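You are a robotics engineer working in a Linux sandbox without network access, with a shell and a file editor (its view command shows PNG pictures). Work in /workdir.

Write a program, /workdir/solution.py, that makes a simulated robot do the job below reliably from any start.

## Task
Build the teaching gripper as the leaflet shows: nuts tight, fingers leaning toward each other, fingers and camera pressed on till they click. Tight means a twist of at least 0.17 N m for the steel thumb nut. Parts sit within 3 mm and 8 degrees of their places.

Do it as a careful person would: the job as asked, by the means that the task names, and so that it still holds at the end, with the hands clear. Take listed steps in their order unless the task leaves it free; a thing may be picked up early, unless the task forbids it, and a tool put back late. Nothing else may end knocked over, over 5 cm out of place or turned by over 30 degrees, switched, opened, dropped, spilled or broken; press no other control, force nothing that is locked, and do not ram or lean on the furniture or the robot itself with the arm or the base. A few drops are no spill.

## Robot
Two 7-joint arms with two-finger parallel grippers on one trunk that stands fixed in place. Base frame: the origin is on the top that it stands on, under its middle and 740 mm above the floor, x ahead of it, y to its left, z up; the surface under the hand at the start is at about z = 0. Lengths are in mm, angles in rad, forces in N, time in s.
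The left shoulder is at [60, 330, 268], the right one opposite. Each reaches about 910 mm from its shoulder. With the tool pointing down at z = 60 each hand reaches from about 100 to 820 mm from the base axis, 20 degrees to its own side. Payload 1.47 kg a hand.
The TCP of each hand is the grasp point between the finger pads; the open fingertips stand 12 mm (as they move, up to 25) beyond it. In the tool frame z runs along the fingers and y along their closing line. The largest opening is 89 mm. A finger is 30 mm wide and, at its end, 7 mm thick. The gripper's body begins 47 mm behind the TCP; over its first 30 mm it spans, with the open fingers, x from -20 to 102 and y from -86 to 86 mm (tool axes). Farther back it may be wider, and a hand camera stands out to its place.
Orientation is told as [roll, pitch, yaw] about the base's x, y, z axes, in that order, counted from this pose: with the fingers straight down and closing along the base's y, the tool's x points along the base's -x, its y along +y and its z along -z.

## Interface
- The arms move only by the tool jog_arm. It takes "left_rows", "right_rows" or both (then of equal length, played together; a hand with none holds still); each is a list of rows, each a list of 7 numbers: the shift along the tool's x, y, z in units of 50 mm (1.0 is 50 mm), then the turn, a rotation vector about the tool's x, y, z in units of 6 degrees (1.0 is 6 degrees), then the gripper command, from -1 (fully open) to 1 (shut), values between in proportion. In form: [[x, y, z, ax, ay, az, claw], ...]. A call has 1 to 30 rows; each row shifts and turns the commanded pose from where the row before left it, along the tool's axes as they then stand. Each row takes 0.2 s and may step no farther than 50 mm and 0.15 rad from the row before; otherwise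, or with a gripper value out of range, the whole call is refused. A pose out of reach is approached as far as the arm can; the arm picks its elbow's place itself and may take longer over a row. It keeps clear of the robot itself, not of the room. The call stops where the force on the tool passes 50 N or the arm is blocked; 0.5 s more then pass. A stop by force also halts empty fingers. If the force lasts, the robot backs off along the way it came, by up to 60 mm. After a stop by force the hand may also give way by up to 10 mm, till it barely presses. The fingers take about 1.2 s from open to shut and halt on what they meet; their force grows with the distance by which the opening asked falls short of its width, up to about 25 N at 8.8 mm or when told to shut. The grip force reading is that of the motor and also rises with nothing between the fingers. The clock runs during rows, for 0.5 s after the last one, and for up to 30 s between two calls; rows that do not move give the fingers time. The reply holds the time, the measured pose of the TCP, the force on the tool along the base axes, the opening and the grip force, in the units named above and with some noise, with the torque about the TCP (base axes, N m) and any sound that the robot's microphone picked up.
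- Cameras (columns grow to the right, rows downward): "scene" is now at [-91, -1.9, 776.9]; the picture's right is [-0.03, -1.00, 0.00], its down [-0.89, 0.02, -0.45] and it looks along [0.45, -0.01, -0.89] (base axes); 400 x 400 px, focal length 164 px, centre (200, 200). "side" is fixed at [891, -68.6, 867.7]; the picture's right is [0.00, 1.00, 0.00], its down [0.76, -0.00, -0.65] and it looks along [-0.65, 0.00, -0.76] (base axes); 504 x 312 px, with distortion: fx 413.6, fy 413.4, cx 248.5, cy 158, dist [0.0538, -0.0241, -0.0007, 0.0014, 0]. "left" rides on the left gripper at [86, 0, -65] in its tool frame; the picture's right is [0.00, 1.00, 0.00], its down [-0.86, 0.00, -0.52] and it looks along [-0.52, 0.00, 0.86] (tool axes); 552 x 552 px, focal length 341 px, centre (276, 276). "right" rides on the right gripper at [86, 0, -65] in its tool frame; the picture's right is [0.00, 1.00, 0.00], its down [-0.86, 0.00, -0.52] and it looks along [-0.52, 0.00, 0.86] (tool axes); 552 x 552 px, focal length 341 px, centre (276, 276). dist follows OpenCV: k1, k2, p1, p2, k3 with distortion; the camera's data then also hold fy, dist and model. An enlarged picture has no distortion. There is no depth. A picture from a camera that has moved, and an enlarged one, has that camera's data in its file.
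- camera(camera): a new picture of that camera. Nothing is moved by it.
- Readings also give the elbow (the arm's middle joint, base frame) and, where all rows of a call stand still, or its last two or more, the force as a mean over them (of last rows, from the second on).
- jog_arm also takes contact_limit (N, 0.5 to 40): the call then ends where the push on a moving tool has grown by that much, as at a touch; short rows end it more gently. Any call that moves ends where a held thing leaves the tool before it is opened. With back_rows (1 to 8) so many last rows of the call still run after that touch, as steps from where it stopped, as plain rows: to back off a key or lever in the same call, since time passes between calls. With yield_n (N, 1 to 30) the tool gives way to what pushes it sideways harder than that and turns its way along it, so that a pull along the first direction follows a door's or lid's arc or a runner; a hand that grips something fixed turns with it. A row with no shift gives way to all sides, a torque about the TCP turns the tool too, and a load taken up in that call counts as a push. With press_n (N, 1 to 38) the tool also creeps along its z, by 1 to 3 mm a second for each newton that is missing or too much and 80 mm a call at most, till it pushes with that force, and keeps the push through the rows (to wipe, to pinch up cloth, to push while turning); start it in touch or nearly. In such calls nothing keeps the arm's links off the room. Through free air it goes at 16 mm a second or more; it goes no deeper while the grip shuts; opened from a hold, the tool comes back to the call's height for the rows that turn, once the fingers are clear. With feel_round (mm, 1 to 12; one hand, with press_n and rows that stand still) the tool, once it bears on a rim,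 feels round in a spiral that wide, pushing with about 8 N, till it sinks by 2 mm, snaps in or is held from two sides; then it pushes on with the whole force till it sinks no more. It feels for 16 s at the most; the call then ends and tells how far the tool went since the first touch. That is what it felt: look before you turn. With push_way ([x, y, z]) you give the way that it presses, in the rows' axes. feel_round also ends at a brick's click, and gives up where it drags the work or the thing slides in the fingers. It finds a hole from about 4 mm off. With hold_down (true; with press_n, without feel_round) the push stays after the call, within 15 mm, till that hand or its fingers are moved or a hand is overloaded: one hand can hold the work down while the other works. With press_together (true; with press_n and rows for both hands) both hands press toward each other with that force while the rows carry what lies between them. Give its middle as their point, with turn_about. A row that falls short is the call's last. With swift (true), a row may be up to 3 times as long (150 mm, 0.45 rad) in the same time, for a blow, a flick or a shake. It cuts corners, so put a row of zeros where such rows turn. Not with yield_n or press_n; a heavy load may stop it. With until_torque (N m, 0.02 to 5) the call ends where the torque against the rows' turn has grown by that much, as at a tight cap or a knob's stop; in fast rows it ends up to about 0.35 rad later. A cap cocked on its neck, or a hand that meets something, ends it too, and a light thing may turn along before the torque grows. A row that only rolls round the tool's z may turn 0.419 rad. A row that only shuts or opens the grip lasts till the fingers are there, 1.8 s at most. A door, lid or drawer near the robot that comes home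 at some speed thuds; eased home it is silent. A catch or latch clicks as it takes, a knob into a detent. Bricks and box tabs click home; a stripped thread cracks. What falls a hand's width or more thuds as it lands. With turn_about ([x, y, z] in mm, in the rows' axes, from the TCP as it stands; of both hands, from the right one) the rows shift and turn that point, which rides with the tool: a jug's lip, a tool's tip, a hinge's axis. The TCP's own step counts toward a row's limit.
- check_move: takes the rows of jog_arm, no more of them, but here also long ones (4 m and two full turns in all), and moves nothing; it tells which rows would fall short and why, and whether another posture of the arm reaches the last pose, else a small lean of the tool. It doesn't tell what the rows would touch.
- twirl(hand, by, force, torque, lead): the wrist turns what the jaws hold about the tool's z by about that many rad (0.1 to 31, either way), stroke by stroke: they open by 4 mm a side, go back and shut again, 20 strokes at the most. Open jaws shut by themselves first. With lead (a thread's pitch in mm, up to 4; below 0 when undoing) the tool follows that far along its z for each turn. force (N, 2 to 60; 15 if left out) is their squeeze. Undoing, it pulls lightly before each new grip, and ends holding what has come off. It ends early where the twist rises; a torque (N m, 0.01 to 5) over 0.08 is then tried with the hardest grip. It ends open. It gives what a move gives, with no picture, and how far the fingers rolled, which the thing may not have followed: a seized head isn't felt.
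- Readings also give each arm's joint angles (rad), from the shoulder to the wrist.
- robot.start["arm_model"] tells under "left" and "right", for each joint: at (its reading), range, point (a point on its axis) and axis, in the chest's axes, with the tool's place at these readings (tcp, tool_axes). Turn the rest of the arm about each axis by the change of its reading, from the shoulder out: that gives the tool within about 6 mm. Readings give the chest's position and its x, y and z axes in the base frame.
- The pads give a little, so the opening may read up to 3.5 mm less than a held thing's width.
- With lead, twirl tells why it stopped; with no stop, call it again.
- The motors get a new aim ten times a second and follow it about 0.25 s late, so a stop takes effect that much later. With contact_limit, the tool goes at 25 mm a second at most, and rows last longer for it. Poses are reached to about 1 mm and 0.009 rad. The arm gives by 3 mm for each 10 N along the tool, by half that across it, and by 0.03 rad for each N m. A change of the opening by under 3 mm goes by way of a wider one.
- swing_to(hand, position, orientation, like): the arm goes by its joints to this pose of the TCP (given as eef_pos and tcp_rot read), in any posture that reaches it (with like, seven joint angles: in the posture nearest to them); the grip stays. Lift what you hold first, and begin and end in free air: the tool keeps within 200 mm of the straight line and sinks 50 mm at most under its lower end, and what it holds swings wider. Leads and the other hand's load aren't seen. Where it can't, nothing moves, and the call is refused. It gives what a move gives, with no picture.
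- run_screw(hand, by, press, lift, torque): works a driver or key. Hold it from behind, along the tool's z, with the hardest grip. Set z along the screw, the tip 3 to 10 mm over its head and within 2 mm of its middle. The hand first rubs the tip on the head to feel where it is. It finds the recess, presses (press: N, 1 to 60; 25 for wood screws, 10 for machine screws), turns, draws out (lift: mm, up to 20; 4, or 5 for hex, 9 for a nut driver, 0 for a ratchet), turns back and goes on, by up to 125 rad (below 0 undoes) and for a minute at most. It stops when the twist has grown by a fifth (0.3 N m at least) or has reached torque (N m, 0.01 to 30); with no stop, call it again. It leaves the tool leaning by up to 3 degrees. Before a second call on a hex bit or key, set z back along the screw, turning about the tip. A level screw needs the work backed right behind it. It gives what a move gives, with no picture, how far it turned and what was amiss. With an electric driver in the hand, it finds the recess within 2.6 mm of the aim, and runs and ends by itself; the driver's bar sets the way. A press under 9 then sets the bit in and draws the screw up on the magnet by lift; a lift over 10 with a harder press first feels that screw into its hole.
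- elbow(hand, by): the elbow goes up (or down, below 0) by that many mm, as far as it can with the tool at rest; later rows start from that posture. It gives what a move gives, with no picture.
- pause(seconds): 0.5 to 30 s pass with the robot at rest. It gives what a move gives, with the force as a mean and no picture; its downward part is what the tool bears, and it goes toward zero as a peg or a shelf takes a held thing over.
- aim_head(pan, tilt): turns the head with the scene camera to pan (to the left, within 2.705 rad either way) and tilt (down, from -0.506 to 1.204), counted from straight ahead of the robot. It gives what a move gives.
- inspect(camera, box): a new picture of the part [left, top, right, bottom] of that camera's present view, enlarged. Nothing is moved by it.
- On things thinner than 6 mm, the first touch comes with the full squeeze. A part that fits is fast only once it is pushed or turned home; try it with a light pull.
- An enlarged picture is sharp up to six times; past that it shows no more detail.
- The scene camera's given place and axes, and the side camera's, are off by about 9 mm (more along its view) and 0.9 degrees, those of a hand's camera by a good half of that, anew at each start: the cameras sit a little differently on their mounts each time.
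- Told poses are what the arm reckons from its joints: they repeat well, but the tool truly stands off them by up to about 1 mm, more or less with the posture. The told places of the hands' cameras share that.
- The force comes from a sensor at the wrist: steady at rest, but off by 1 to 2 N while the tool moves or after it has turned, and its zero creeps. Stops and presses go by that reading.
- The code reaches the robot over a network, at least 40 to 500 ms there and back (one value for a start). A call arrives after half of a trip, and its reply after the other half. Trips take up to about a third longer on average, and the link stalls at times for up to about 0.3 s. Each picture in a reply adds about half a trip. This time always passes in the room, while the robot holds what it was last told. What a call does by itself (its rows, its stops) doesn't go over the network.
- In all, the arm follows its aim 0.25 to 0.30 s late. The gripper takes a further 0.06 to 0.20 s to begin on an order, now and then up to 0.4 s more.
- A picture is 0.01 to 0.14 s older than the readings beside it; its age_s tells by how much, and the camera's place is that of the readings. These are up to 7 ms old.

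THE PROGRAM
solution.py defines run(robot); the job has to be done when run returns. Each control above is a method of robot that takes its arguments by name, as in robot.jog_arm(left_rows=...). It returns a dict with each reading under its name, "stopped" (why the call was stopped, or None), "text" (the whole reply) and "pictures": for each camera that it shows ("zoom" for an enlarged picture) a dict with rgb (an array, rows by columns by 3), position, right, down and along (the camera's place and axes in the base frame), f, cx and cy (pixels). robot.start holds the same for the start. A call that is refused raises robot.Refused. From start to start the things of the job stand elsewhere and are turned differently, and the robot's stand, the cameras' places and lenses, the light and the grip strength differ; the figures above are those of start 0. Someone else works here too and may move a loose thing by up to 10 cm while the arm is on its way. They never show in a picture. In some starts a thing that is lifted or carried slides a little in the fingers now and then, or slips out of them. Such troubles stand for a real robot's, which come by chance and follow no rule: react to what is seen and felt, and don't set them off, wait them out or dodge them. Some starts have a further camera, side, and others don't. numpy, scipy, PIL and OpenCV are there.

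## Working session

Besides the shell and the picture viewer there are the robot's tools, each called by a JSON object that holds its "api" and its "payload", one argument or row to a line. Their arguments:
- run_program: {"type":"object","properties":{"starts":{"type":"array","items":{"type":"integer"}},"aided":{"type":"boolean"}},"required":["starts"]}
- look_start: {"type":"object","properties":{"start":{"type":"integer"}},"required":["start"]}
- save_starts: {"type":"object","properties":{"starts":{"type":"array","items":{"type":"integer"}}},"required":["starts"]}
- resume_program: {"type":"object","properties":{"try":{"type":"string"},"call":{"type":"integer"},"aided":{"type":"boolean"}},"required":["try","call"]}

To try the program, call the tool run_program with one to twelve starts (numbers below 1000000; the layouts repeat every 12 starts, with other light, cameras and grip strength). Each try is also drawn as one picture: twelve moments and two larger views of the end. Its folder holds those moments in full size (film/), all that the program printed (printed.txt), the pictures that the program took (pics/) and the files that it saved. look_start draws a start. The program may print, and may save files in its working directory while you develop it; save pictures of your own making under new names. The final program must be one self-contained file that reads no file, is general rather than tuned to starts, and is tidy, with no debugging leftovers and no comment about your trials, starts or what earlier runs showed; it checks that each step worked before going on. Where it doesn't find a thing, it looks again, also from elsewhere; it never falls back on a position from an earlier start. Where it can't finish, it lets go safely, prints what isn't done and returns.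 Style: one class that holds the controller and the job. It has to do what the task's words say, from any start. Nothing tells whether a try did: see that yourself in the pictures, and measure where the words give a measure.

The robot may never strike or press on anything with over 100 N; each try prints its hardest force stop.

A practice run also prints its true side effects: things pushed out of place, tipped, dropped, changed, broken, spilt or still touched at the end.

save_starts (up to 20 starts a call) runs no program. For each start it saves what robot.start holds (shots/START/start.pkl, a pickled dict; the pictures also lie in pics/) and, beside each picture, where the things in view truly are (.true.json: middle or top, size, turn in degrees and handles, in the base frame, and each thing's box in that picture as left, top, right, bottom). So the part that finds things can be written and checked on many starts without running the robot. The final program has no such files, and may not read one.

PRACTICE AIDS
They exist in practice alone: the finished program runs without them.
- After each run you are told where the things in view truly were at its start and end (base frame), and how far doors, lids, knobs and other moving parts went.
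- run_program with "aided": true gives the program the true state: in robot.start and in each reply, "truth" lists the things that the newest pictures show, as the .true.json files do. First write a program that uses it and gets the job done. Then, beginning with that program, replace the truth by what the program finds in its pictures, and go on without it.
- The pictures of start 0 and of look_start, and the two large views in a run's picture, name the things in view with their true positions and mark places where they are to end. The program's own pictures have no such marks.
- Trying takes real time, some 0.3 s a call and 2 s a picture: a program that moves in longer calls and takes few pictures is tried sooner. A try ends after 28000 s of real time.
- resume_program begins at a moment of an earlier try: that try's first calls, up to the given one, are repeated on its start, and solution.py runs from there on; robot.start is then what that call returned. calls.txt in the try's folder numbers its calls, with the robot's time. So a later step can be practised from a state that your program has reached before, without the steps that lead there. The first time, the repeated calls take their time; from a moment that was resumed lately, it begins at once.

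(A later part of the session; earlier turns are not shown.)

```bash
cd /workdir && python3 -c "
import json,pickle
for s in range(12):
    t=json.load(open(f'shots/{s}/pics/000_side.true.json'))['things']
    d=pickle.load(open(f'shots/{s}/start.pkl','rb'))
    print('start',s, d['left_eef_pos'], d['right_eef_pos'], d['chest position'], d['pictures']['left']['f'], d['pictures']['right']['f'])
    for a in t: print('   ',a['name'],a['centre'],a['size'],a['yaw'],a['tilt'], {k:v for k,v in a.items() if k not in ('name','centre','size','yaw','tilt','box')})
"; python3 -c "
import numpy, scipy, cv2, PIL; print(numpy.__version__, scipy.__version__, cv2.__version__, PIL.__version__)
import matplotlib"; which gcc g++ cc
python3 -c "
from PIL import Image
W=Image.new('RGB',(504*3,312*4))
for s in range(12):
    W.paste(Image.open(f'shots/{s}/pics/000_side.png'),((s%3)*504,(s//3)*312))
W.save('pics/sides.png')
"
```

```text
start 0 [364.8, 141.7, 331.4] [355.4, -164.3, 349.0] [0.1, -0.1, 267.9] 340.8 340.8
    brass pinion [236.0, 118.0, 6.0] [39.0, 40.0, 12.0] -108.0 0 {'foot_top_z': [0.0, 12.0]}
    toothed rack [250.0, 276.0, 20.0] [88.0, 42.0, 40.0] -101.0 0 {'foot_top_z': [0.0, 40.0]}
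    toothed rack [337.0, 283.0, 20.0] [88.0, 42.0, 40.0] -75.0 0 {'foot_top_z': [0.0, 40.0]}
    spacer [219.0, -90.0, 7.0] [16.0, 16.0, 13.0] -117.0 0 {'foot_top_z': [0.0, 13.0]}
    spacer [120.0, -188.0, 7.0] [16.0, 16.0, 13.0] -117.0 0 {'foot_top_z': [0.0, 13.0]}
    spacer [397.0, -123.0, 7.0] [16.0, 16.0, 13.0] -89.0 0 {'foot_top_z': [0.0, 13.0]}
    spacer [207.0, -229.0, 7.0] [16.0, 16.0, 13.0] -99.0 0 {'foot_top_z': [0.0, 13.0]}
    slotted cover [469.0, -313.0, 19.0] [212.0, 80.0, 5.0] -93.0 0 {'foot_top_z': [16.0, 21.0]}
    rubber tip [263.0, 14.0, 12.0] [17.0, 23.0, 24.0] -63.0 0 {'foot_top_z': [0.0, 24.0]}
    rubber tip [210.0, 5.0, 12.0] [17.0, 23.0, 24.0] -77.0 0 {'foot_top_z': [0.0, 24.0]}
    steel thumb nut [187.0, -294.0, 8.0] [24.0, 24.0, 16.0] -122.0 0 {'foot_top_z': [0.0, 16.0]}
    steel thumb nut [194.0, -372.0, 8.0] [24.0, 24.0, 16.0] -90.0 0 {'foot_top_z': [0.0, 16.0]}
    steel thumb nut [318.0, -266.0, 8.0] [24.0, 24.0, 16.0] -79.0 0 {'foot_top_z': [0.0, 16.0]}
    steel thumb nut [275.0, -332.0, 8.0] [24.0, 24.0, 16.0] -117.0 0 {'foot_top_z': [0.0, 16.0]}
    gripper finger [370.0, 154.0, 34.0] [32.0, 22.0, 68.0] -64.0 0 {'foot_top_z': [0.0, 68.0]}
    gripper finger [415.0, 276.0, 34.0] [32.0, 22.0, 68.0] -88.0 0 {'foot_top_z': [0.0, 68.0]}
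start 1 [370.1, 127.5, 321.6] [422.3, -189.2, 303.4] [-0.0, 0.2, 267.8] 340.8 340.8
    brass pinion [279.0, 158.0, 6.0] [39.0, 40.0, 12.0] -103.0 0 {'foot_top_z': [0.0, 12.0]}
    toothed rack [206.0, 316.0, 20.0] [88.0, 42.0, 40.0] -83.0 0 {'foot_top_z': [0.0, 40.0]}
    toothed rack [275.0, 247.0, 20.0] [88.0, 42.0, 40.0] -89.0 0 {'foot_top_z': [0.0, 40.0]}
    spacer [100.0, -42.0, 7.0] [16.0, 16.0, 13.0] -95.0 0 {'foot_top_z': [0.0, 13.0]}
    spacer [219.0, -187.0, 7.0] [16.0, 16.0, 13.0] -77.0 0 {'foot_top_z': [0.0, 13.0]}
    spacer [174.0, -150.0, 7.0] [16.0, 16.0, 13.0] -122.0 0 {'foot_top_z': [0.0, 13.0]}
    spacer [294.0, -217.0, 7.0] [16.0, 16.0, 13.0] -109.0 0 {'foot_top_z': [0.0, 13.0]}
    slotted cover [421.0, -212.0, 19.0] [212.0, 80.0, 5.0] -83.0 0 {'foot_top_z': [16.0, 21.0]}
    rubber tip [186.0, -77.0, 12.0] [17.0, 23.0, 24.0] -74.0 0 {'foot_top_z': [0.0, 24.0]}
    rubber tip [241.0, -61.0, 12.0] [17.0, 23.0, 24.0] -66.0 0 {'foot_top_z': [0.0, 24.0]}
    steel thumb nut [333.0, -174.0, 8.0] [24.0, 24.0, 16.0] -126.0 0 {'foot_top_z': [0.0, 16.0]}
    steel thumb nut [180.0, -257.0, 8.0] [24.0, 24.0, 16.0] -58.0 0 {'foot_top_z': [0.0, 16.0]}
    steel thumb nut [275.0, -284.0, 8.0] [24.0, 24.0, 16.0] -76.0 0 {'foot_top_z': [0.0, 16.0]}
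    steel thumb nut [195.0, -359.0, 8.0] [24.0, 24.0, 16.0] -105.0 0 {'foot_top_z': [0.0, 16.0]}
    gripper finger [459.0, 124.0, 34.0] [32.0, 22.0, 68.0] -96.0 0 {'foot_top_z': [0.0, 68.0]}
    gripper finger [389.0, 289.0, 34.0] [32.0, 22.0, 68.0] -108.0 0 {'foot_top_z': [0.0, 68.0]}
start 2 [370.0, 129.0, 302.9] [347.9, -179.0, 368.0] [0.1, -0.0, 268.0] 340.8 340.8
    brass pinion [277.0, 185.0, 6.0] [39.0, 40.0, 12.0] -110.0 0 {'foot_top_z': [0.0, 12.0]}
    toothed rack [256.0, 327.0, 20.0] [88.0, 42.0, 40.0] -74.0 0 {'foot_top_z': [0.0, 40.0]}
    toothed rack [365.0, 291.0, 20.0] [88.0, 42.0, 40.0] -83.0 0 {'foot_top_z': [0.0, 40.0]}
    spacer [118.0, -107.0, 7.0] [16.0, 16.0, 13.0] -72.0 0 {'foot_top_z': [0.0, 13.0]}
    spacer [271.0, -131.0, 7.0] [16.0, 16.0, 13.0] -114.0 0 {'foot_top_z': [0.0, 13.0]}
    spacer [235.0, -181.0, 7.0] [16.0, 16.0, 13.0] -74.0 0 {'foot_top_z': [0.0, 13.0]}
    spacer [215.0, -146.0, 7.0] [16.0, 16.0, 13.0] -103.0 0 {'foot_top_z': [0.0, 13.0]}
    slotted cover [508.0, -280.0, 19.0] [212.0, 80.0, 5.0] -111.0 0 {'foot_top_z': [16.0, 21.0]}
    rubber tip [230.0, 96.0, 12.0] [17.0, 23.0, 24.0] -71.0 0 {'foot_top_z': [0.0, 24.0]}
    rubber tip [203.0, 13.0, 12.0] [17.0, 23.0, 24.0] -67.0 0 {'foot_top_z': [0.0, 24.0]}
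    steel thumb nut [213.0, -317.0, 8.0] [24.0, 24.0, 16.0] -121.0 0 {'foot_top_z': [0.0, 16.0]}
    steel thumb nut [252.0, -395.0, 8.0] [24.0, 24.0, 16.0] -68.0 0 {'foot_top_z': [0.0, 16.0]}
    steel thumb nut [361.0, -277.0, 8.0] [24.0, 24.0, 16.0] -100.0 0 {'foot_top_z': [0.0, 16.0]}
    steel thumb nut [334.0, -339.0, 8.0] [24.0, 24.0, 16.0] -77.0 0 {'foot_top_z': [0.0, 16.0]}
    gripper finger [313.0, 117.0, 34.0] [32.0, 22.0, 68.0] -86.0 0 {'foot_top_z': [0.0, 68.0]}
    gripper finger [426.0, 275.0, 34.0] [32.0, 22.0, 68.0] -116.0 0 {'foot_top_z': [0.0, 68.0]}
start 3 [372.3, 119.7, 300.3] [359.4, -155.4, 314.0] [0.2, 0.0, 267.9] 340.8 340.8
    brass pinion [354.0, 125.0, 6.0] [39.0, 40.0, 12.0] -106.0 0 {'foot_top_z': [0.0, 12.0]}
    toothed rack [222.0, 185.0, 20.0] [88.0, 42.0, 40.0] -64.0 0 {'foot_top_z': [0.0, 40.0]}
    toothed rack [365.0, 263.0, 20.0] [88.0, 42.0, 40.0] -86.0 0 {'foot_top_z': [0.0, 40.0]}
    spacer [316.0, -244.0, 7.0] [16.0, 16.0, 13.0] -57.0 0 {'foot_top_z': [0.0, 13.0]}
    spacer [176.0, -126.0, 7.0] [16.0, 16.0, 13.0] -105.0 0 {'foot_top_z': [0.0, 13.0]}
    spacer [157.0, -48.0, 7.0] [16.0, 16.0, 13.0] -117.0 0 {'foot_top_z': [0.0, 13.0]}
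    spacer [308.0, -168.0, 7.0] [16.0, 16.0, 13.0] -63.0 0 {'foot_top_z': [0.0, 13.0]}
    slotted cover [453.0, -287.0, 19.0] [212.0, 80.0, 5.0] -76.0 0 {'foot_top_z': [16.0, 21.0]}
    rubber tip [265.0, 54.0, 12.0] [17.0, 23.0, 24.0] -77.0 0 {'foot_top_z': [0.0, 24.0]}
    rubber tip [247.0, 95.0, 12.0] [17.0, 23.0, 24.0] -125.0 0 {'foot_top_z': [0.0, 24.0]}
    steel thumb nut [181.0, -293.0, 8.0] [24.0, 24.0, 16.0] -63.0 0 {'foot_top_z': [0.0, 16.0]}
    steel thumb nut [237.0, -267.0, 8.0] [24.0, 24.0, 16.0] -62.0 0 {'foot_top_z': [0.0, 16.0]}
    steel thumb nut [277.0, -326.0, 8.0] [24.0, 24.0, 16.0] -88.0 0 {'foot_top_z': [0.0, 16.0]}
    steel thumb nut [258.0, -384.0, 8.0] [24.0, 24.0, 16.0] -79.0 0 {'foot_top_z': [0.0, 16.0]}
    gripper finger [497.0, 181.0, 34.0] [32.0, 22.0, 68.0] -90.0 0 {'foot_top_z': [0.0, 68.0]}
    gripper finger [498.0, 283.0, 34.0] [32.0, 22.0, 68.0] -103.0 0 {'foot_top_z': [0.0, 68.0]}
start 4 [376.2, 108.8, 324.9] [381.0, -262.5, 309.8] [0.0, -0.1, 267.9] 340.8 340.8
    brass pinion [223.0, 102.0, 6.0] [39.0, 40.0, 12.0] -57.0 0 {'foot_top_z': [0.0, 12.0]}
    toothed rack [221.0, 266.0, 20.0] [88.0, 42.0, 40.0] -87.0 0 {'foot_top_z': [0.0, 40.0]}
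    toothed rack [295.0, 281.0, 20.0] [88.0, 42.0, 40.0] -78.0 0 {'foot_top_z': [0.0, 40.0]}
    spacer [161.0, -172.0, 7.0] [16.0, 16.0, 13.0] -108.0 0 {'foot_top_z': [0.0, 13.0]}
    spacer [85.0, -94.0, 7.0] [16.0, 16.0, 13.0] -92.0 0 {'foot_top_z': [0.0, 13.0]}
    spacer [390.0, -38.0, 7.0] [16.0, 16.0, 13.0] -91.0 0 {'foot_top_z': [0.0, 13.0]}
    spacer [269.0, -262.0, 7.0] [16.0, 16.0, 13.0] -82.0 0 {'foot_top_z': [0.0, 13.0]}
    slotted cover [437.0, -306.0, 19.0] [212.0, 80.0, 5.0] -98.0 0 {'foot_top_z': [16.0, 21.0]}
    rubber tip [167.0, -3.0, 12.0] [17.0, 23.0, 24.0] -56.0 0 {'foot_top_z': [0.0, 24.0]}
    rubber tip [259.0, -66.0, 12.0] [17.0, 23.0, 24.0] -110.0 0 {'foot_top_z': [0.0, 24.0]}
    steel thumb nut [349.0, -256.0, 8.0] [24.0, 24.0, 16.0] -76.0 0 {'foot_top_z': [0.0, 16.0]}
    steel thumb nut [349.0, -316.0, 8.0] [24.0, 24.0, 16.0] -85.0 0 {'foot_top_z': [0.0, 16.0]}
    gripper finger [435.0, 66.0, 34.0] [32.0, 22.0, 68.0] -77.0 0 {'foot_top_z': [0.0, 68.0]}
    gripper finger [434.0, 201.0, 34.0] [32.0, 22.0, 68.0] -119.0 0 {'foot_top_z': [0.0, 68.0]}
    wrist camera [378.0, 190.0, 15.0] [42.0, 24.0, 30.0] 33.0 0 {'foot_top_z': [0.0, 30.0]}
    leaflet [575.0, 130.0, 133.0] [420.0, 193.0, 265.0] -93.0 0 {'foot_top_z': [0.0, 265.0]}
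start 5 [376.9, 106.4, 372.6] [396.2, -239.0, 298.9] [0.0, -0.2, 268.0] 340.8 340.8
    brass pinion [238.0, 195.0, 6.0] [39.0, 40.0, 12.0] -123.0 0 {'foot_top_z': [0.0, 12.0]}
    toothed rack [143.0, 227.0, 20.0] [88.0, 42.0, 40.0] -113.0 0 {'foot_top_z': [0.0, 40.0]}
    toothed rack [256.0, 290.0, 20.0] [88.0, 42.0, 40.0] -123.0 0 {'foot_top_z': [0.0, 40.0]}
    spacer [237.0, -149.0, 7.0] [16.0, 16.0, 13.0] -117.0 0 {'foot_top_z': [0.0, 13.0]}
    spacer [322.0, -229.0, 7.0] [16.0, 16.0, 13.0] -81.0 0 {'foot_top_z': [0.0, 13.0]}
    spacer [276.0, -165.0, 7.0] [16.0, 16.0, 13.0] -73.0 0 {'foot_top_z': [0.0, 13.0]}
    spacer [258.0, -231.0, 7.0] [16.0, 16.0, 13.0] -61.0 0 {'foot_top_z': [0.0, 13.0]}
    slotted cover [407.0, -277.0, 19.0] [212.0, 80.0, 5.0] -98.0 0 {'foot_top_z': [16.0, 21.0]}
    rubber tip [164.0, 24.0, 12.0] [17.0, 23.0, 24.0] -66.0 0 {'foot_top_z': [0.0, 24.0]}
    rubber tip [215.0, 6.0, 12.0] [17.0, 23.0, 24.0] -113.0 0 {'foot_top_z': [0.0, 24.0]}
    steel thumb nut [157.0, -240.0, 8.0] [24.0, 24.0, 16.0] -84.0 0 {'foot_top_z': [0.0, 16.0]}
    steel thumb nut [194.0, -374.0, 8.0] [24.0, 24.0, 16.0] -108.0 0 {'foot_top_z': [0.0, 16.0]}
    steel thumb nut [265.0, -278.0, 8.0] [24.0, 24.0, 16.0] -72.0 0 {'foot_top_z': [0.0, 16.0]}
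    steel thumb nut [294.0, -381.0, 8.0] [24.0, 24.0, 16.0] -64.0 0 {'foot_top_z': [0.0, 16.0]}
    gripper finger [351.0, 258.0, 34.0] [32.0, 22.0, 68.0] -62.0 0 {'foot_top_z': [0.0, 68.0]}
    gripper finger [494.0, 220.0, 34.0] [32.0, 22.0, 68.0] -114.0 0 {'foot_top_z': [0.0, 68.0]}
start 6 [403.8, 225.8, 314.6] [421.8, -191.1, 298.2] [0.1, -0.1, 268.1] 340.8 340.8
    brass pinion [166.0, 142.0, 6.0] [39.0, 40.0, 12.0] -101.0 0 {'foot_top_z': [0.0, 12.0]}
    toothed rack [168.0, 297.0, 20.0] [88.0, 42.0, 40.0] -75.0 0 {'foot_top_z': [0.0, 40.0]}
    toothed rack [289.0, 293.0, 20.0] [88.0, 42.0, 40.0] -77.0 0 {'foot_top_z': [0.0, 40.0]}
    spacer [125.0, -85.0, 7.0] [16.0, 16.0, 13.0] -61.0 0 {'foot_top_z': [0.0, 13.0]}
    spacer [224.0, -178.0, 7.0] [16.0, 16.0, 13.0] -115.0 0 {'foot_top_z': [0.0, 13.0]}
    spacer [286.0, -114.0, 7.0] [16.0, 16.0, 13.0] -77.0 0 {'foot_top_z': [0.0, 13.0]}
    spacer [264.0, -187.0, 7.0] [16.0, 16.0, 13.0] -86.0 0 {'foot_top_z': [0.0, 13.0]}
    slotted cover [406.0, -328.0, 19.0] [212.0, 80.0, 5.0] -83.0 0 {'foot_top_z': [16.0, 21.0]}
    rubber tip [228.0, -58.0, 12.0] [17.0, 23.0, 24.0] -82.0 0 {'foot_top_z': [0.0, 24.0]}
    rubber tip [217.0, 82.0, 12.0] [17.0, 23.0, 24.0] -106.0 0 {'foot_top_z': [0.0, 24.0]}
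    steel thumb nut [124.0, -159.0, 8.0] [24.0, 24.0, 16.0] -96.0 0 {'foot_top_z': [0.0, 16.0]}
    steel thumb nut [140.0, -211.0, 8.0] [24.0, 24.0, 16.0] -118.0 0 {'foot_top_z': [0.0, 16.0]}
    steel thumb nut [326.0, -166.0, 8.0] [24.0, 24.0, 16.0] -118.0 0 {'foot_top_z': [0.0, 16.0]}
    steel thumb nut [284.0, -316.0, 8.0] [24.0, 24.0, 16.0] -71.0 0 {'foot_top_z': [0.0, 16.0]}
    gripper finger [444.0, 175.0, 34.0] [32.0, 22.0, 68.0] -115.0 0 {'foot_top_z': [0.0, 68.0]}
    gripper finger [501.0, 266.0, 34.0] [32.0, 22.0, 68.0] -59.0 0 {'foot_top_z': [0.0, 68.0]}
start 7 [361.0, 152.1, 316.0] [391.7, -246.9, 322.2] [0.1, -0.0, 267.8] 340.8 340.8
    brass pinion [241.0, 160.0, 6.0] [39.0, 40.0, 12.0] -89.0 0 {'foot_top_z': [0.0, 12.0]}
    toothed rack [157.0, 198.0, 20.0] [88.0, 42.0, 40.0] -82.0 0 {'foot_top_z': [0.0, 40.0]}
    toothed rack [340.0, 264.0, 20.0] [88.0, 42.0, 40.0] -103.0 0 {'foot_top_z': [0.0, 40.0]}
    spacer [130.0, -119.0, 7.0] [16.0, 16.0, 13.0] -86.0 0 {'foot_top_z': [0.0, 13.0]}
    spacer [334.0, -241.0, 7.0] [16.0, 16.0, 13.0] -101.0 0 {'foot_top_z': [0.0, 13.0]}
    spacer [283.0, -149.0, 7.0] [16.0, 16.0, 13.0] -84.0 0 {'foot_top_z': [0.0, 13.0]}
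    spacer [195.0, -148.0, 7.0] [16.0, 16.0, 13.0] -98.0 0 {'foot_top_z': [0.0, 13.0]}
    slotted cover [413.0, -252.0, 19.0] [212.0, 80.0, 5.0] -93.0 0 {'foot_top_z': [16.0, 21.0]}
    rubber tip [225.0, -56.0, 12.0] [17.0, 23.0, 24.0] -93.0 0 {'foot_top_z': [0.0, 24.0]}
    rubber tip [261.0, 11.0, 12.0] [17.0, 23.0, 24.0] -94.0 0 {'foot_top_z': [0.0, 24.0]}
    steel thumb nut [141.0, -192.0, 8.0] [24.0, 24.0, 16.0] -82.0 0 {'foot_top_z': [0.0, 16.0]}
    steel thumb nut [149.0, -348.0, 8.0] [24.0, 24.0, 16.0] -75.0 0 {'foot_top_z': [0.0, 16.0]}
    steel thumb nut [270.0, -282.0, 8.0] [24.0, 24.0, 16.0] -105.0 0 {'foot_top_z': [0.0, 16.0]}
    steel thumb nut [193.0, -280.0, 8.0] [24.0, 24.0, 16.0] -54.0 0 {'foot_top_z': [0.0, 16.0]}
    gripper finger [465.0, 61.0, 34.0] [32.0, 22.0, 68.0] -111.0 0 {'foot_top_z': [0.0, 68.0]}
    gripper finger [450.0, 198.0, 34.0] [32.0, 22.0, 68.0] -79.0 0 {'foot_top_z': [0.0, 68.0]}
start 8 [316.8, 48.6, 377.6] [327.9, -213.9, 370.6] [0.1, -0.1, 268.1] 340.8 340.8
    brass pinion [295.0, 75.0, 6.0] [39.0, 40.0, 12.0] -114.0 0 {'foot_top_z': [0.0, 12.0]}
    toothed rack [100.0, 175.0, 20.0] [88.0, 42.0, 40.0] -115.0 0 {'foot_top_z': [0.0, 40.0]}
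    toothed rack [278.0, 206.0, 20.0] [88.0, 42.0, 40.0] -107.0 0 {'foot_top_z': [0.0, 40.0]}
    spacer [164.0, -202.0, 7.0] [16.0, 16.0, 13.0] -69.0 0 {'foot_top_z': [0.0, 13.0]}
    spacer [280.0, -234.0, 7.0] [16.0, 16.0, 13.0] -98.0 0 {'foot_top_z': [0.0, 13.0]}
    spacer [109.0, -126.0, 7.0] [16.0, 16.0, 13.0] -117.0 0 {'foot_top_z': [0.0, 13.0]}
    spacer [159.0, -266.0, 7.0] [16.0, 16.0, 13.0] -62.0 0 {'foot_top_z': [0.0, 13.0]}
    slotted cover [439.0, -342.0, 19.0] [212.0, 80.0, 5.0] -108.0 0 {'foot_top_z': [16.0, 21.0]}
    rubber tip [214.0, -95.0, 12.0] [17.0, 23.0, 24.0] -68.0 0 {'foot_top_z': [0.0, 24.0]}
    rubber tip [202.0, 73.0, 12.0] [17.0, 23.0, 24.0] -78.0 0 {'foot_top_z': [0.0, 24.0]}
    steel thumb nut [328.0, -259.0, 8.0] [24.0, 24.0, 16.0] -60.0 0 {'foot_top_z': [0.0, 16.0]}
    steel thumb nut [327.0, -435.0, 8.0] [24.0, 24.0, 16.0] -115.0 0 {'foot_top_z': [0.0, 16.0]}
    steel thumb nut [222.0, -339.0, 8.0] [24.0, 24.0, 16.0] -74.0 0 {'foot_top_z': [0.0, 16.0]}
    steel thumb nut [265.0, -285.0, 8.0] [24.0, 24.0, 16.0] -111.0 0 {'foot_top_z': [0.0, 16.0]}
    gripper finger [383.0, 150.0, 34.0] [32.0, 22.0, 68.0] -109.0 0 {'foot_top_z': [0.0, 68.0]}
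    gripper finger [342.0, 267.0, 34.0] [32.0, 22.0, 68.0] -92.0 0 {'foot_top_z': [0.0, 68.0]}
start 9 [376.2, 108.4, 299.4] [405.1, -223.9, 288.8] [0.0, 0.2, 268.1] 340.8 340.8
    brass pinion [160.0, 59.0, 6.0] [39.0, 40.0, 12.0] -84.0 0 {'foot_top_z': [0.0, 12.0]}
    toothed rack [151.0, 246.0, 20.0] [88.0, 42.0, 40.0] -82.0 0 {'foot_top_z': [0.0, 40.0]}
    toothed rack [340.0, 260.0, 20.0] [88.0, 42.0, 40.0] -115.0 0 {'foot_top_z': [0.0, 40.0]}
    spacer [117.0, -92.0, 7.0] [16.0, 16.0, 13.0] -126.0 0 {'foot_top_z': [0.0, 13.0]}
    spacer [185.0, -147.0, 7.0] [16.0, 16.0, 13.0] -92.0 0 {'foot_top_z': [0.0, 13.0]}
    spacer [163.0, -43.0, 7.0] [16.0, 16.0, 13.0] -101.0 0 {'foot_top_z': [0.0, 13.0]}
    spacer [386.0, -174.0, 7.0] [16.0, 16.0, 13.0] -129.0 0 {'foot_top_z': [0.0, 13.0]}
    slotted cover [525.0, -286.0, 19.0] [212.0, 80.0, 5.0] -85.0 0 {'foot_top_z': [16.0, 21.0]}
    rubber tip [262.0, 34.0, 12.0] [17.0, 23.0, 24.0] -121.0 0 {'foot_top_z': [0.0, 24.0]}
    rubber tip [227.0, 105.0, 12.0] [17.0, 23.0, 24.0] -132.0 0 {'foot_top_z': [0.0, 24.0]}
    steel thumb nut [204.0, -296.0, 8.0] [24.0, 24.0, 16.0] -95.0 0 {'foot_top_z': [0.0, 16.0]}
    steel thumb nut [191.0, -343.0, 8.0] [24.0, 24.0, 16.0] -107.0 0 {'foot_top_z': [0.0, 16.0]}
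    steel thumb nut [398.0, -273.0, 8.0] [24.0, 24.0, 16.0] -73.0 0 {'foot_top_z': [0.0, 16.0]}
    steel thumb nut [402.0, -355.0, 8.0] [24.0, 24.0, 16.0] -126.0 0 {'foot_top_z': [0.0, 16.0]}
    gripper finger [387.0, 174.0, 34.0] [32.0, 22.0, 68.0] -47.0 0 {'foot_top_z': [0.0, 68.0]}
    gripper finger [425.0, 265.0, 34.0] [32.0, 22.0, 68.0] -106.0 0 {'foot_top_z': [0.0, 68.0]}
start 10 [462.0, 15.6, 307.5] [493.3, -448.8, 329.2] [-0.2, 0.1, 268.0] 340.8 340.8
    brass pinion [161.0, 143.0, 6.0] [39.0, 40.0, 12.0] -114.0 0 {'foot_top_z': [0.0, 12.0]}
    toothed rack [237.0, 332.0, 20.0] [88.0, 42.0, 40.0] -51.0 0 {'foot_top_z': [0.0, 40.0]}
    toothed rack [350.0, 280.0, 20.0] [88.0, 42.0, 40.0] -128.0 0 {'foot_top_z': [0.0, 40.0]}
    spacer [219.0, -189.0, 7.0] [16.0, 16.0, 13.0] -78.0 0 {'foot_top_z': [0.0, 13.0]}
    spacer [352.0, -116.0, 7.0] [16.0, 16.0, 13.0] -86.0 0 {'foot_top_z': [0.0, 13.0]}
    spacer [392.0, -80.0, 7.0] [16.0, 16.0, 13.0] -80.0 0 {'foot_top_z': [0.0, 13.0]}
    spacer [255.0, -227.0, 7.0] [16.0, 16.0, 13.0] -82.0 0 {'foot_top_z': [0.0, 13.0]}
    slotted cover [439.0, -302.0, 19.0] [212.0, 80.0, 5.0] -97.0 0 {'foot_top_z': [16.0, 21.0]}
    rubber tip [219.0, -79.0, 12.0] [17.0, 23.0, 24.0] -57.0 0 {'foot_top_z': [0.0, 24.0]}
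    rubber tip [282.0, -130.0, 12.0] [17.0, 23.0, 24.0] -70.0 0 {'foot_top_z': [0.0, 24.0]}
    steel thumb nut [322.0, -209.0, 8.0] [24.0, 24.0, 16.0] -105.0 0 {'foot_top_z': [0.0, 16.0]}
    steel thumb nut [160.0, -353.0, 8.0] [24.0, 24.0, 16.0] -125.0 0 {'foot_top_z': [0.0, 16.0]}
    steel thumb nut [233.0, -304.0, 8.0] [24.0, 24.0, 16.0] -73.0 0 {'foot_top_z': [0.0, 16.0]}
    steel thumb nut [316.0, -273.0, 8.0] [24.0, 24.0, 16.0] -86.0 0 {'foot_top_z': [0.0, 16.0]}
    gripper finger [429.0, 203.0, 34.0] [32.0, 22.0, 68.0] -78.0 0 {'foot_top_z': [0.0, 68.0]}
    gripper finger [342.0, 148.0, 34.0] [32.0, 22.0, 68.0] -90.0 0 {'foot_top_z': [0.0, 68.0]}
start 11 [382.6, 84.2, 347.7] [385.6, -254.8, 295.7] [-0.0, -0.0, 267.9] 340.8 340.8
    brass pinion [224.0, 180.0, 6.0] [39.0, 40.0, 12.0] -74.0 0 {'foot_top_z': [0.0, 12.0]}
    toothed rack [162.0, 278.0, 20.0] [88.0, 42.0, 40.0] -79.0 0 {'foot_top_z': [0.0, 40.0]}
    toothed rack [359.0, 324.0, 20.0] [88.0, 42.0, 40.0] -70.0 0 {'foot_top_z': [0.0, 40.0]}
    spacer [177.0, -144.0, 7.0] [16.0, 16.0, 13.0] -107.0 0 {'foot_top_z': [0.0, 13.0]}
    spacer [274.0, -127.0, 7.0] [16.0, 16.0, 13.0] -107.0 0 {'foot_top_z': [0.0, 13.0]}
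    spacer [196.0, -47.0, 7.0] [16.0, 16.0, 13.0] -118.0 0 {'foot_top_z': [0.0, 13.0]}
    spacer [381.0, -231.0, 7.0] [16.0, 16.0, 13.0] -85.0 0 {'foot_top_z': [0.0, 13.0]}
    slotted cover [539.0, -239.0, 19.0] [212.0, 80.0, 5.0] -60.0 0 {'foot_top_z': [16.0, 21.0]}
    rubber tip [310.0, 120.0, 12.0] [17.0, 23.0, 24.0] -72.0 0 {'foot_top_z': [0.0, 24.0]}
    rubber tip [235.0, 31.0, 12.0] [17.0, 23.0, 24.0] -96.0 0 {'foot_top_z': [0.0, 24.0]}
    steel thumb nut [377.0, -158.0, 8.0] [24.0, 24.0, 16.0] -79.0 0 {'foot_top_z': [0.0, 16.0]}
    steel thumb nut [180.0, -333.0, 8.0] [24.0, 24.0, 16.0] -101.0 0 {'foot_top_z': [0.0, 16.0]}
    steel thumb nut [323.0, -259.0, 8.0] [24.0, 24.0, 16.0] -84.0 0 {'foot_top_z': [0.0, 16.0]}
    steel thumb nut [318.0, -386.0, 8.0] [24.0, 24.0, 16.0] -98.0 0 {'foot_top_z': [0.0, 16.0]}
    gripper finger [429.0, 141.0, 34.0] [32.0, 22.0, 68.0] -66.0 0 {'foot_top_z': [0.0, 68.0]}
    gripper finger [426.0, 198.0, 34.0] [32.0, 22.0, 68.0] -81.0 0 {'foot_top_z': [0.0, 68.0]}
2.3.5 1.16.1 4.12.0 12.3.0Traceback (most recent call last):
  File "<string>", line 3, in <module>
    import matplotlib
ModuleNotFoundError: No module named 'matplotlib'
which: no gcc in (/usr/local/sbin:/usr/local/bin:/usr/sbin:/usr/bin:/sbin:/bin)
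which: no g++ in (/usr/local/sbin:/usr/local/bin:/usr/sbin:/usr/bin:/sbin:/bin)
which: no cc in (/usr/local/sbin:/usr/local/bin:/usr/sbin:/usr/bin:/sbin:/bin)
```

View /workdir/pics/sides.png

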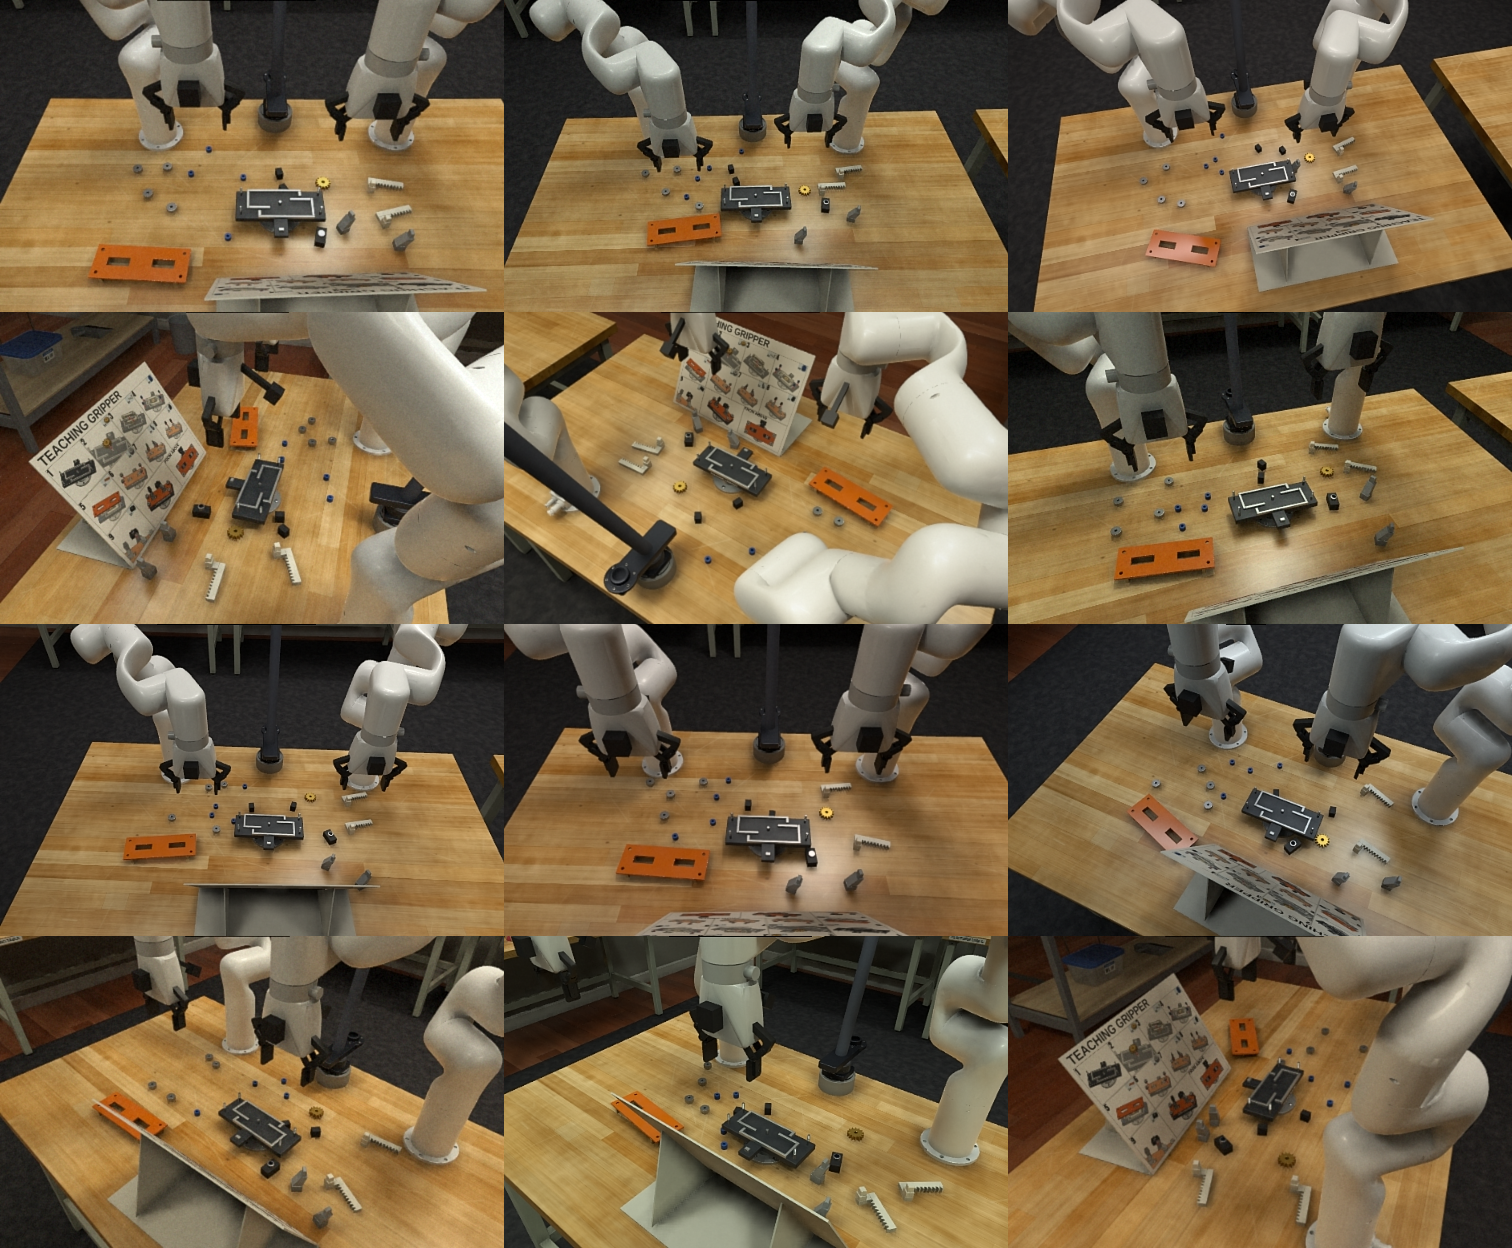

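```bash
cd /workdir && cat > solution.py <<'EOF'
import numpy as np, pickle
from PIL import Image
def run(robot):
    print(robot.start.get('truth'))
    def insp(cam, box, name):
        r = robot.inspect(camera=cam, box=box)
        p = r['pictures']['zoom']
        print(name, {k:(v if k!='rgb' else v.shape) for k,v in p.items()})
        print(r['text'])
        print(r.get('truth'))
        Image.fromarray(p['rgb']).save(name+'.png')
    for i,(x,y) in enumerate([(300,390),(200,390),(110,390),(20,390),(300,300),(200,300),(120,300),(30,300),(280,230),(180,240),(70,240)]):
        insp('left',[x,y,x+120,y+120],f'leaf{i}')
    insp('right',[290,390,410,510],'leaf11')
    insp('right',[290,300,410,420],'leaf12')
    insp('left',[0,30,260,290],'base')
    insp('left',[350,80,470,200],'rack')
    insp('left',[250,130,330,210],'finger')
    print([m for m in dir(robot) if not m.startswith('_')])
EOF
```

```text
(no output)
```

{"api": "run_program", "payload": {
  "starts": [0],
  "aided": true
}}

```text
start 0: the program ran to its end; ended at 6 s after 16 calls; force stops 0; side effects: none; picture: runs/002_start0/film.png
truly, at the start (base frame, mm): brass pinion middle [236.0, 118.0, 6.0], turned -108.0 degrees; toothed rack middle [250.0, 276.0, 20.0], turned -101.0 degrees; toothed rack middle [337.0, 283.0, 20.0], turned -75.0 degrees; spacer middle [219.0, -90.0, 7.0], turned -117.0 degrees; spacer middle [120.0, -188.0, 7.0], turned -117.0 degrees; spacer middle [397.0, -123.0, 7.0], turned -89.0 degrees; spacer middle [207.0, -229.0, 7.0], turned -99.0 degrees; slotted cover middle [469.0, -313.0, 19.0], turned -93.0 degrees; rubber tip middle [263.0, 14.0, 12.0], turned -63.0 degrees; rubber tip middle [210.0, 5.0, 12.0], turned -77.0 degrees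; steel thumb nut middle [187.0, -294.0, 8.0], turned -122.0 degrees; steel thumb nut middle [194.0, -372.0, 8.0], turned -90.0 degrees; steel thumb nut middle [318.0, -266.0, 8.0], turned -79.0 degrees; steel thumb nut middle [275.0, -332.0, 8.0], turned -117.0 degrees; gripper finger middle [370.0, 154.0, 34.0], turned -64.0 degrees; gripper finger middle [415.0, 276.0, 34.0], turned -88.0 degrees
truly, at the end (base frame, mm): brass pinion middle [236.0, 118.0, 6.0], turned -108.0 degrees; toothed rack middle [250.0, 276.0, 20.0], turned -101.0 degrees; toothed rack middle [337.0, 283.0, 20.0], turned -75.0 degrees; spacer middle [219.0, -90.0, 7.0], turned -117.0 degrees; spacer middle [120.0, -188.0, 7.0], turned -117.0 degrees; spacer middle [397.0, -123.0, 7.0], turned -89.0 degrees; spacer middle [207.0, -229.0, 7.0], turned -99.0 degrees; slotted cover middle [469.0, -313.0, 19.0], turned -93.0 degrees; rubber tip middle [263.0, 14.0, 12.0], turned -63.0 degrees; rubber tip middle [210.0, 5.0, 12.0], turned -77.0 degrees; steel thumb nut middle [187.0, -294.0, 8.0], turned -122.0 degrees; steel thumb nut middle [194.0, -372.0, 8.0], turned -90.0 degrees; steel thumb nut middle [318.0, -266.0, 8.0], turned -79.0 degrees; steel thumb nut middle [275.0, -332.0, 8.0], turned -117.0 degrees; gripper finger middle [370.0, 154.0, 34.0], turned -64.0 degrees; gripper finger middle [415.0, 276.0, 34.0], turned -88.0 degrees
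277.8, 143. , 396.7]), 'right': array([0.0038, 1.    , 0.0045]), 'down': array([ 0.8549, -0.0056,  0.5188]), 'along': array([ 0.5188,  0.0019, -0.8549]), 'f': 2351.2, 'cx': 179.4, 'cy': 1007.4, 'age_s': 0.089, 'rgb': (552, 552, 3)}
6.90 times; it has an f, cx and cy of its own
[{'name': 'brass pinion', 'centre': [236.0, 118.0, 6.0], 'size': [39.0, 40.0, 12.0], 'yaw': -108.0, 'tilt': 0, 'foot_top_z': [0.0, 12.0]}, {'name': 'toothed rack', 'centre': [250.0, 276.0, 20.0], 'size': [88.0, 42.0, 40.0], 'yaw': -101.0, 'tilt': 0, 'foot_top_z': [0.0, 40.0]}, {'name': 'toothed rack', 'centre': [337.0, 283.0, 20.0], 'size': [88.0, 42.0, 40.0], 'yaw': -75.0, 'tilt': 0, 'foot_top_z': [0.0, 40.0]}, {'name': 'spacer', 'centre': [219.0, -90.0, 7.0], 'size': [16.0, 16.0, 13.0], 'yaw': -117.0, 'tilt': 0, 'foot_top_z': [0.0, 13.0]}, {'name': 'spacer', 'centre': [120.0, -188.0, 7.0], 'size': [16.0, 16.0, 13.0], 'yaw': -117.0, 'tilt': 0, 'foot_top_z': [0.0, 13.0]}, {'name': 'spacer', 'centre': [397.0, -123.0, 7.0], 'size': [16.0, 16.0, 13.0], 'yaw': -89.0, 'tilt': 0, 'foot_top_z': [0.0, 13.0]}, {'name': 'spacer', 'centre': [207.0, -229.0, 7.0], 'size': [16.0, 16.0, 13.0], 'yaw': -99.0, 'tilt': 0, 'foot_top_z': [0.0, 13.0]}, {'name': 'slotted cover', 'centre': [469.0, -313.0, 19.0], 'size': [212.0, 80.0, 5.0], 'yaw': -93.0, 'tilt': 0, 'foot_top_z': [16.0, 21.0]}, {'name': 'rubber tip', 'centre': [263.0, 14.0, 12.0], 'size': [17.0, 23.0, 24.0], 'yaw': -63.0, 'tilt': 0, 'foot_top_z': [0.0, 24.0]}, {'name': 'rubber tip', 'centre': [210.0, 5.0, 12.0], 'size': [17.0, 23.0, 24.0], 'yaw': -77.0, 'tilt': 0, 'foot_top_z': [0.0, 24.0]}, {'name': 'steel thumb nut', 'centre': [187.0, -294.0, 8.0], 'size': [24.0, 24.0, 16.0], 'yaw': -122.0, 'tilt': 0, 'foot_top_z': [0.0, 16.0]}, {'name': 'steel thumb nut',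 'centre': [194.0, -372.0, 8.0], 'size': [24.0, 24.0, 16.0], 'yaw': -90.0, 'tilt': 0, 'foot_top_z': [0.0, 16.0]}, {'name': 'steel thumb nut', 'centre': [318.0, -266.0, 8.0], 'size': [24.0, 24.0, 16.0], 'yaw': -79.0, 'tilt': 0, 'foot_top_z': [0.0, 16.0]}, {'name': 'steel thumb nut', 'centre': [275.0, -332.0, 8.0], 'size': [24.0, 24.0, 16.0], 'yaw': -117.0, 'tilt': 0, 'foot_top_z': [0.0, 16.0]}, {'name': 'gripper finger', 'centre': [370.0, 154.0, 34.0], 'size': [32.0, 22.0, 68.0], 'yaw': -64.0, 'tilt': 0, 'foot_top_z': [0.0, 68.0]}, {'name': 'gripper finger', 'centre': [415.0, 276.0, 34.0], 'size': [32.0, 22.0, 68.0], 'yaw': -88.0, 'tilt': 0, 'foot_top_z': [0.0, 68.0]}]
['Refused', 'start']
```

```bash
cd /workdir && ls -R runs | head -80; cat runs/002_start0/calls.txt; python3 -c "
from PIL import Image
d='runs/002_start0/'
W=Image.new('RGB',(552*3,552*2))
for k,i in enumerate([0,1,2,11,4,5]):
    W.paste(Image.open(d+f'leaf{i}.png').rotate(180),((k%3)*552,(k//3)*552))
W.save('pics/l1.png')
for k,i in enumerate([6,7,12,8,9,10]):
    W.paste(Image.open(d+f'leaf{i}.png').rotate(180),((k%3)*552,(k//3)*552))
W.save('pics/l2.png')
W=Image.new('RGB',(552*3,552))
for k,i in enumerate(['base','rack','finger']):
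    W.paste(Image.open(d+f'{i}.png').rotate(180),((k%3)*552,(k//3)*552))
W.save('pics/l3.png')
"
```

```text
runs:
002_start0

runs/002_start0:
base.png
calls.txt
film
film.png
finger.png
leaf0.png
leaf1.png
leaf10.png
leaf11.png
leaf12.png
leaf2.png
leaf3.png
leaf4.png
leaf5.png
leaf6.png
leaf7.png
leaf8.png
leaf9.png
pics
printed.txt
rack.png
solution.py

runs/002_start0/film:
00_0s.png
01_0s.png
02_0s.png
03_5s.png
04_5s.png
05_5s.png
06_5s.png
07_5s.png
08_5s.png
09_6s.png
10_6s.png
11_6s.png

runs/002_start0/pics:
000_left.json
000_left.png
000_right.json
000_right.png
000_scene.json
000_scene.png
000_side.json
000_side.png
001_zoom.json
001_zoom.png
002_zoom.json
002_zoom.png
003_zoom.json
003_zoom.png
004_zoom.json
004_zoom.png
005_zoom.json
005_zoom.png
006_zoom.json
006_zoom.png
007_zoom.json
007_zoom.png
008_zoom.json
008_zoom.png
009_zoom.json
009_zoom.png
010_zoom.json
010_zoom.png
011_zoom.json
011_zoom.png
012_zoom.json
012_zoom.png
013_zoom.json
013_zoom.png
014_zoom.json
014_zoom.png
016_zoom.json
016_zoom.png
1 0.1 s inspect
2 0.5 s inspect
3 0.8 s inspect
4 1.2 s inspect
5 1.6 s inspect
6 1.9 s inspect
7 2.3 s inspect
8 2.7 s inspect
9 3.1 s inspect
10 3.5 s inspect
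11 3.9 s inspect
12 4.2 s inspect
13 4.7 s inspect
14 5.1 s inspect
15 5.5 s inspect
16 5.9 s inspect
```

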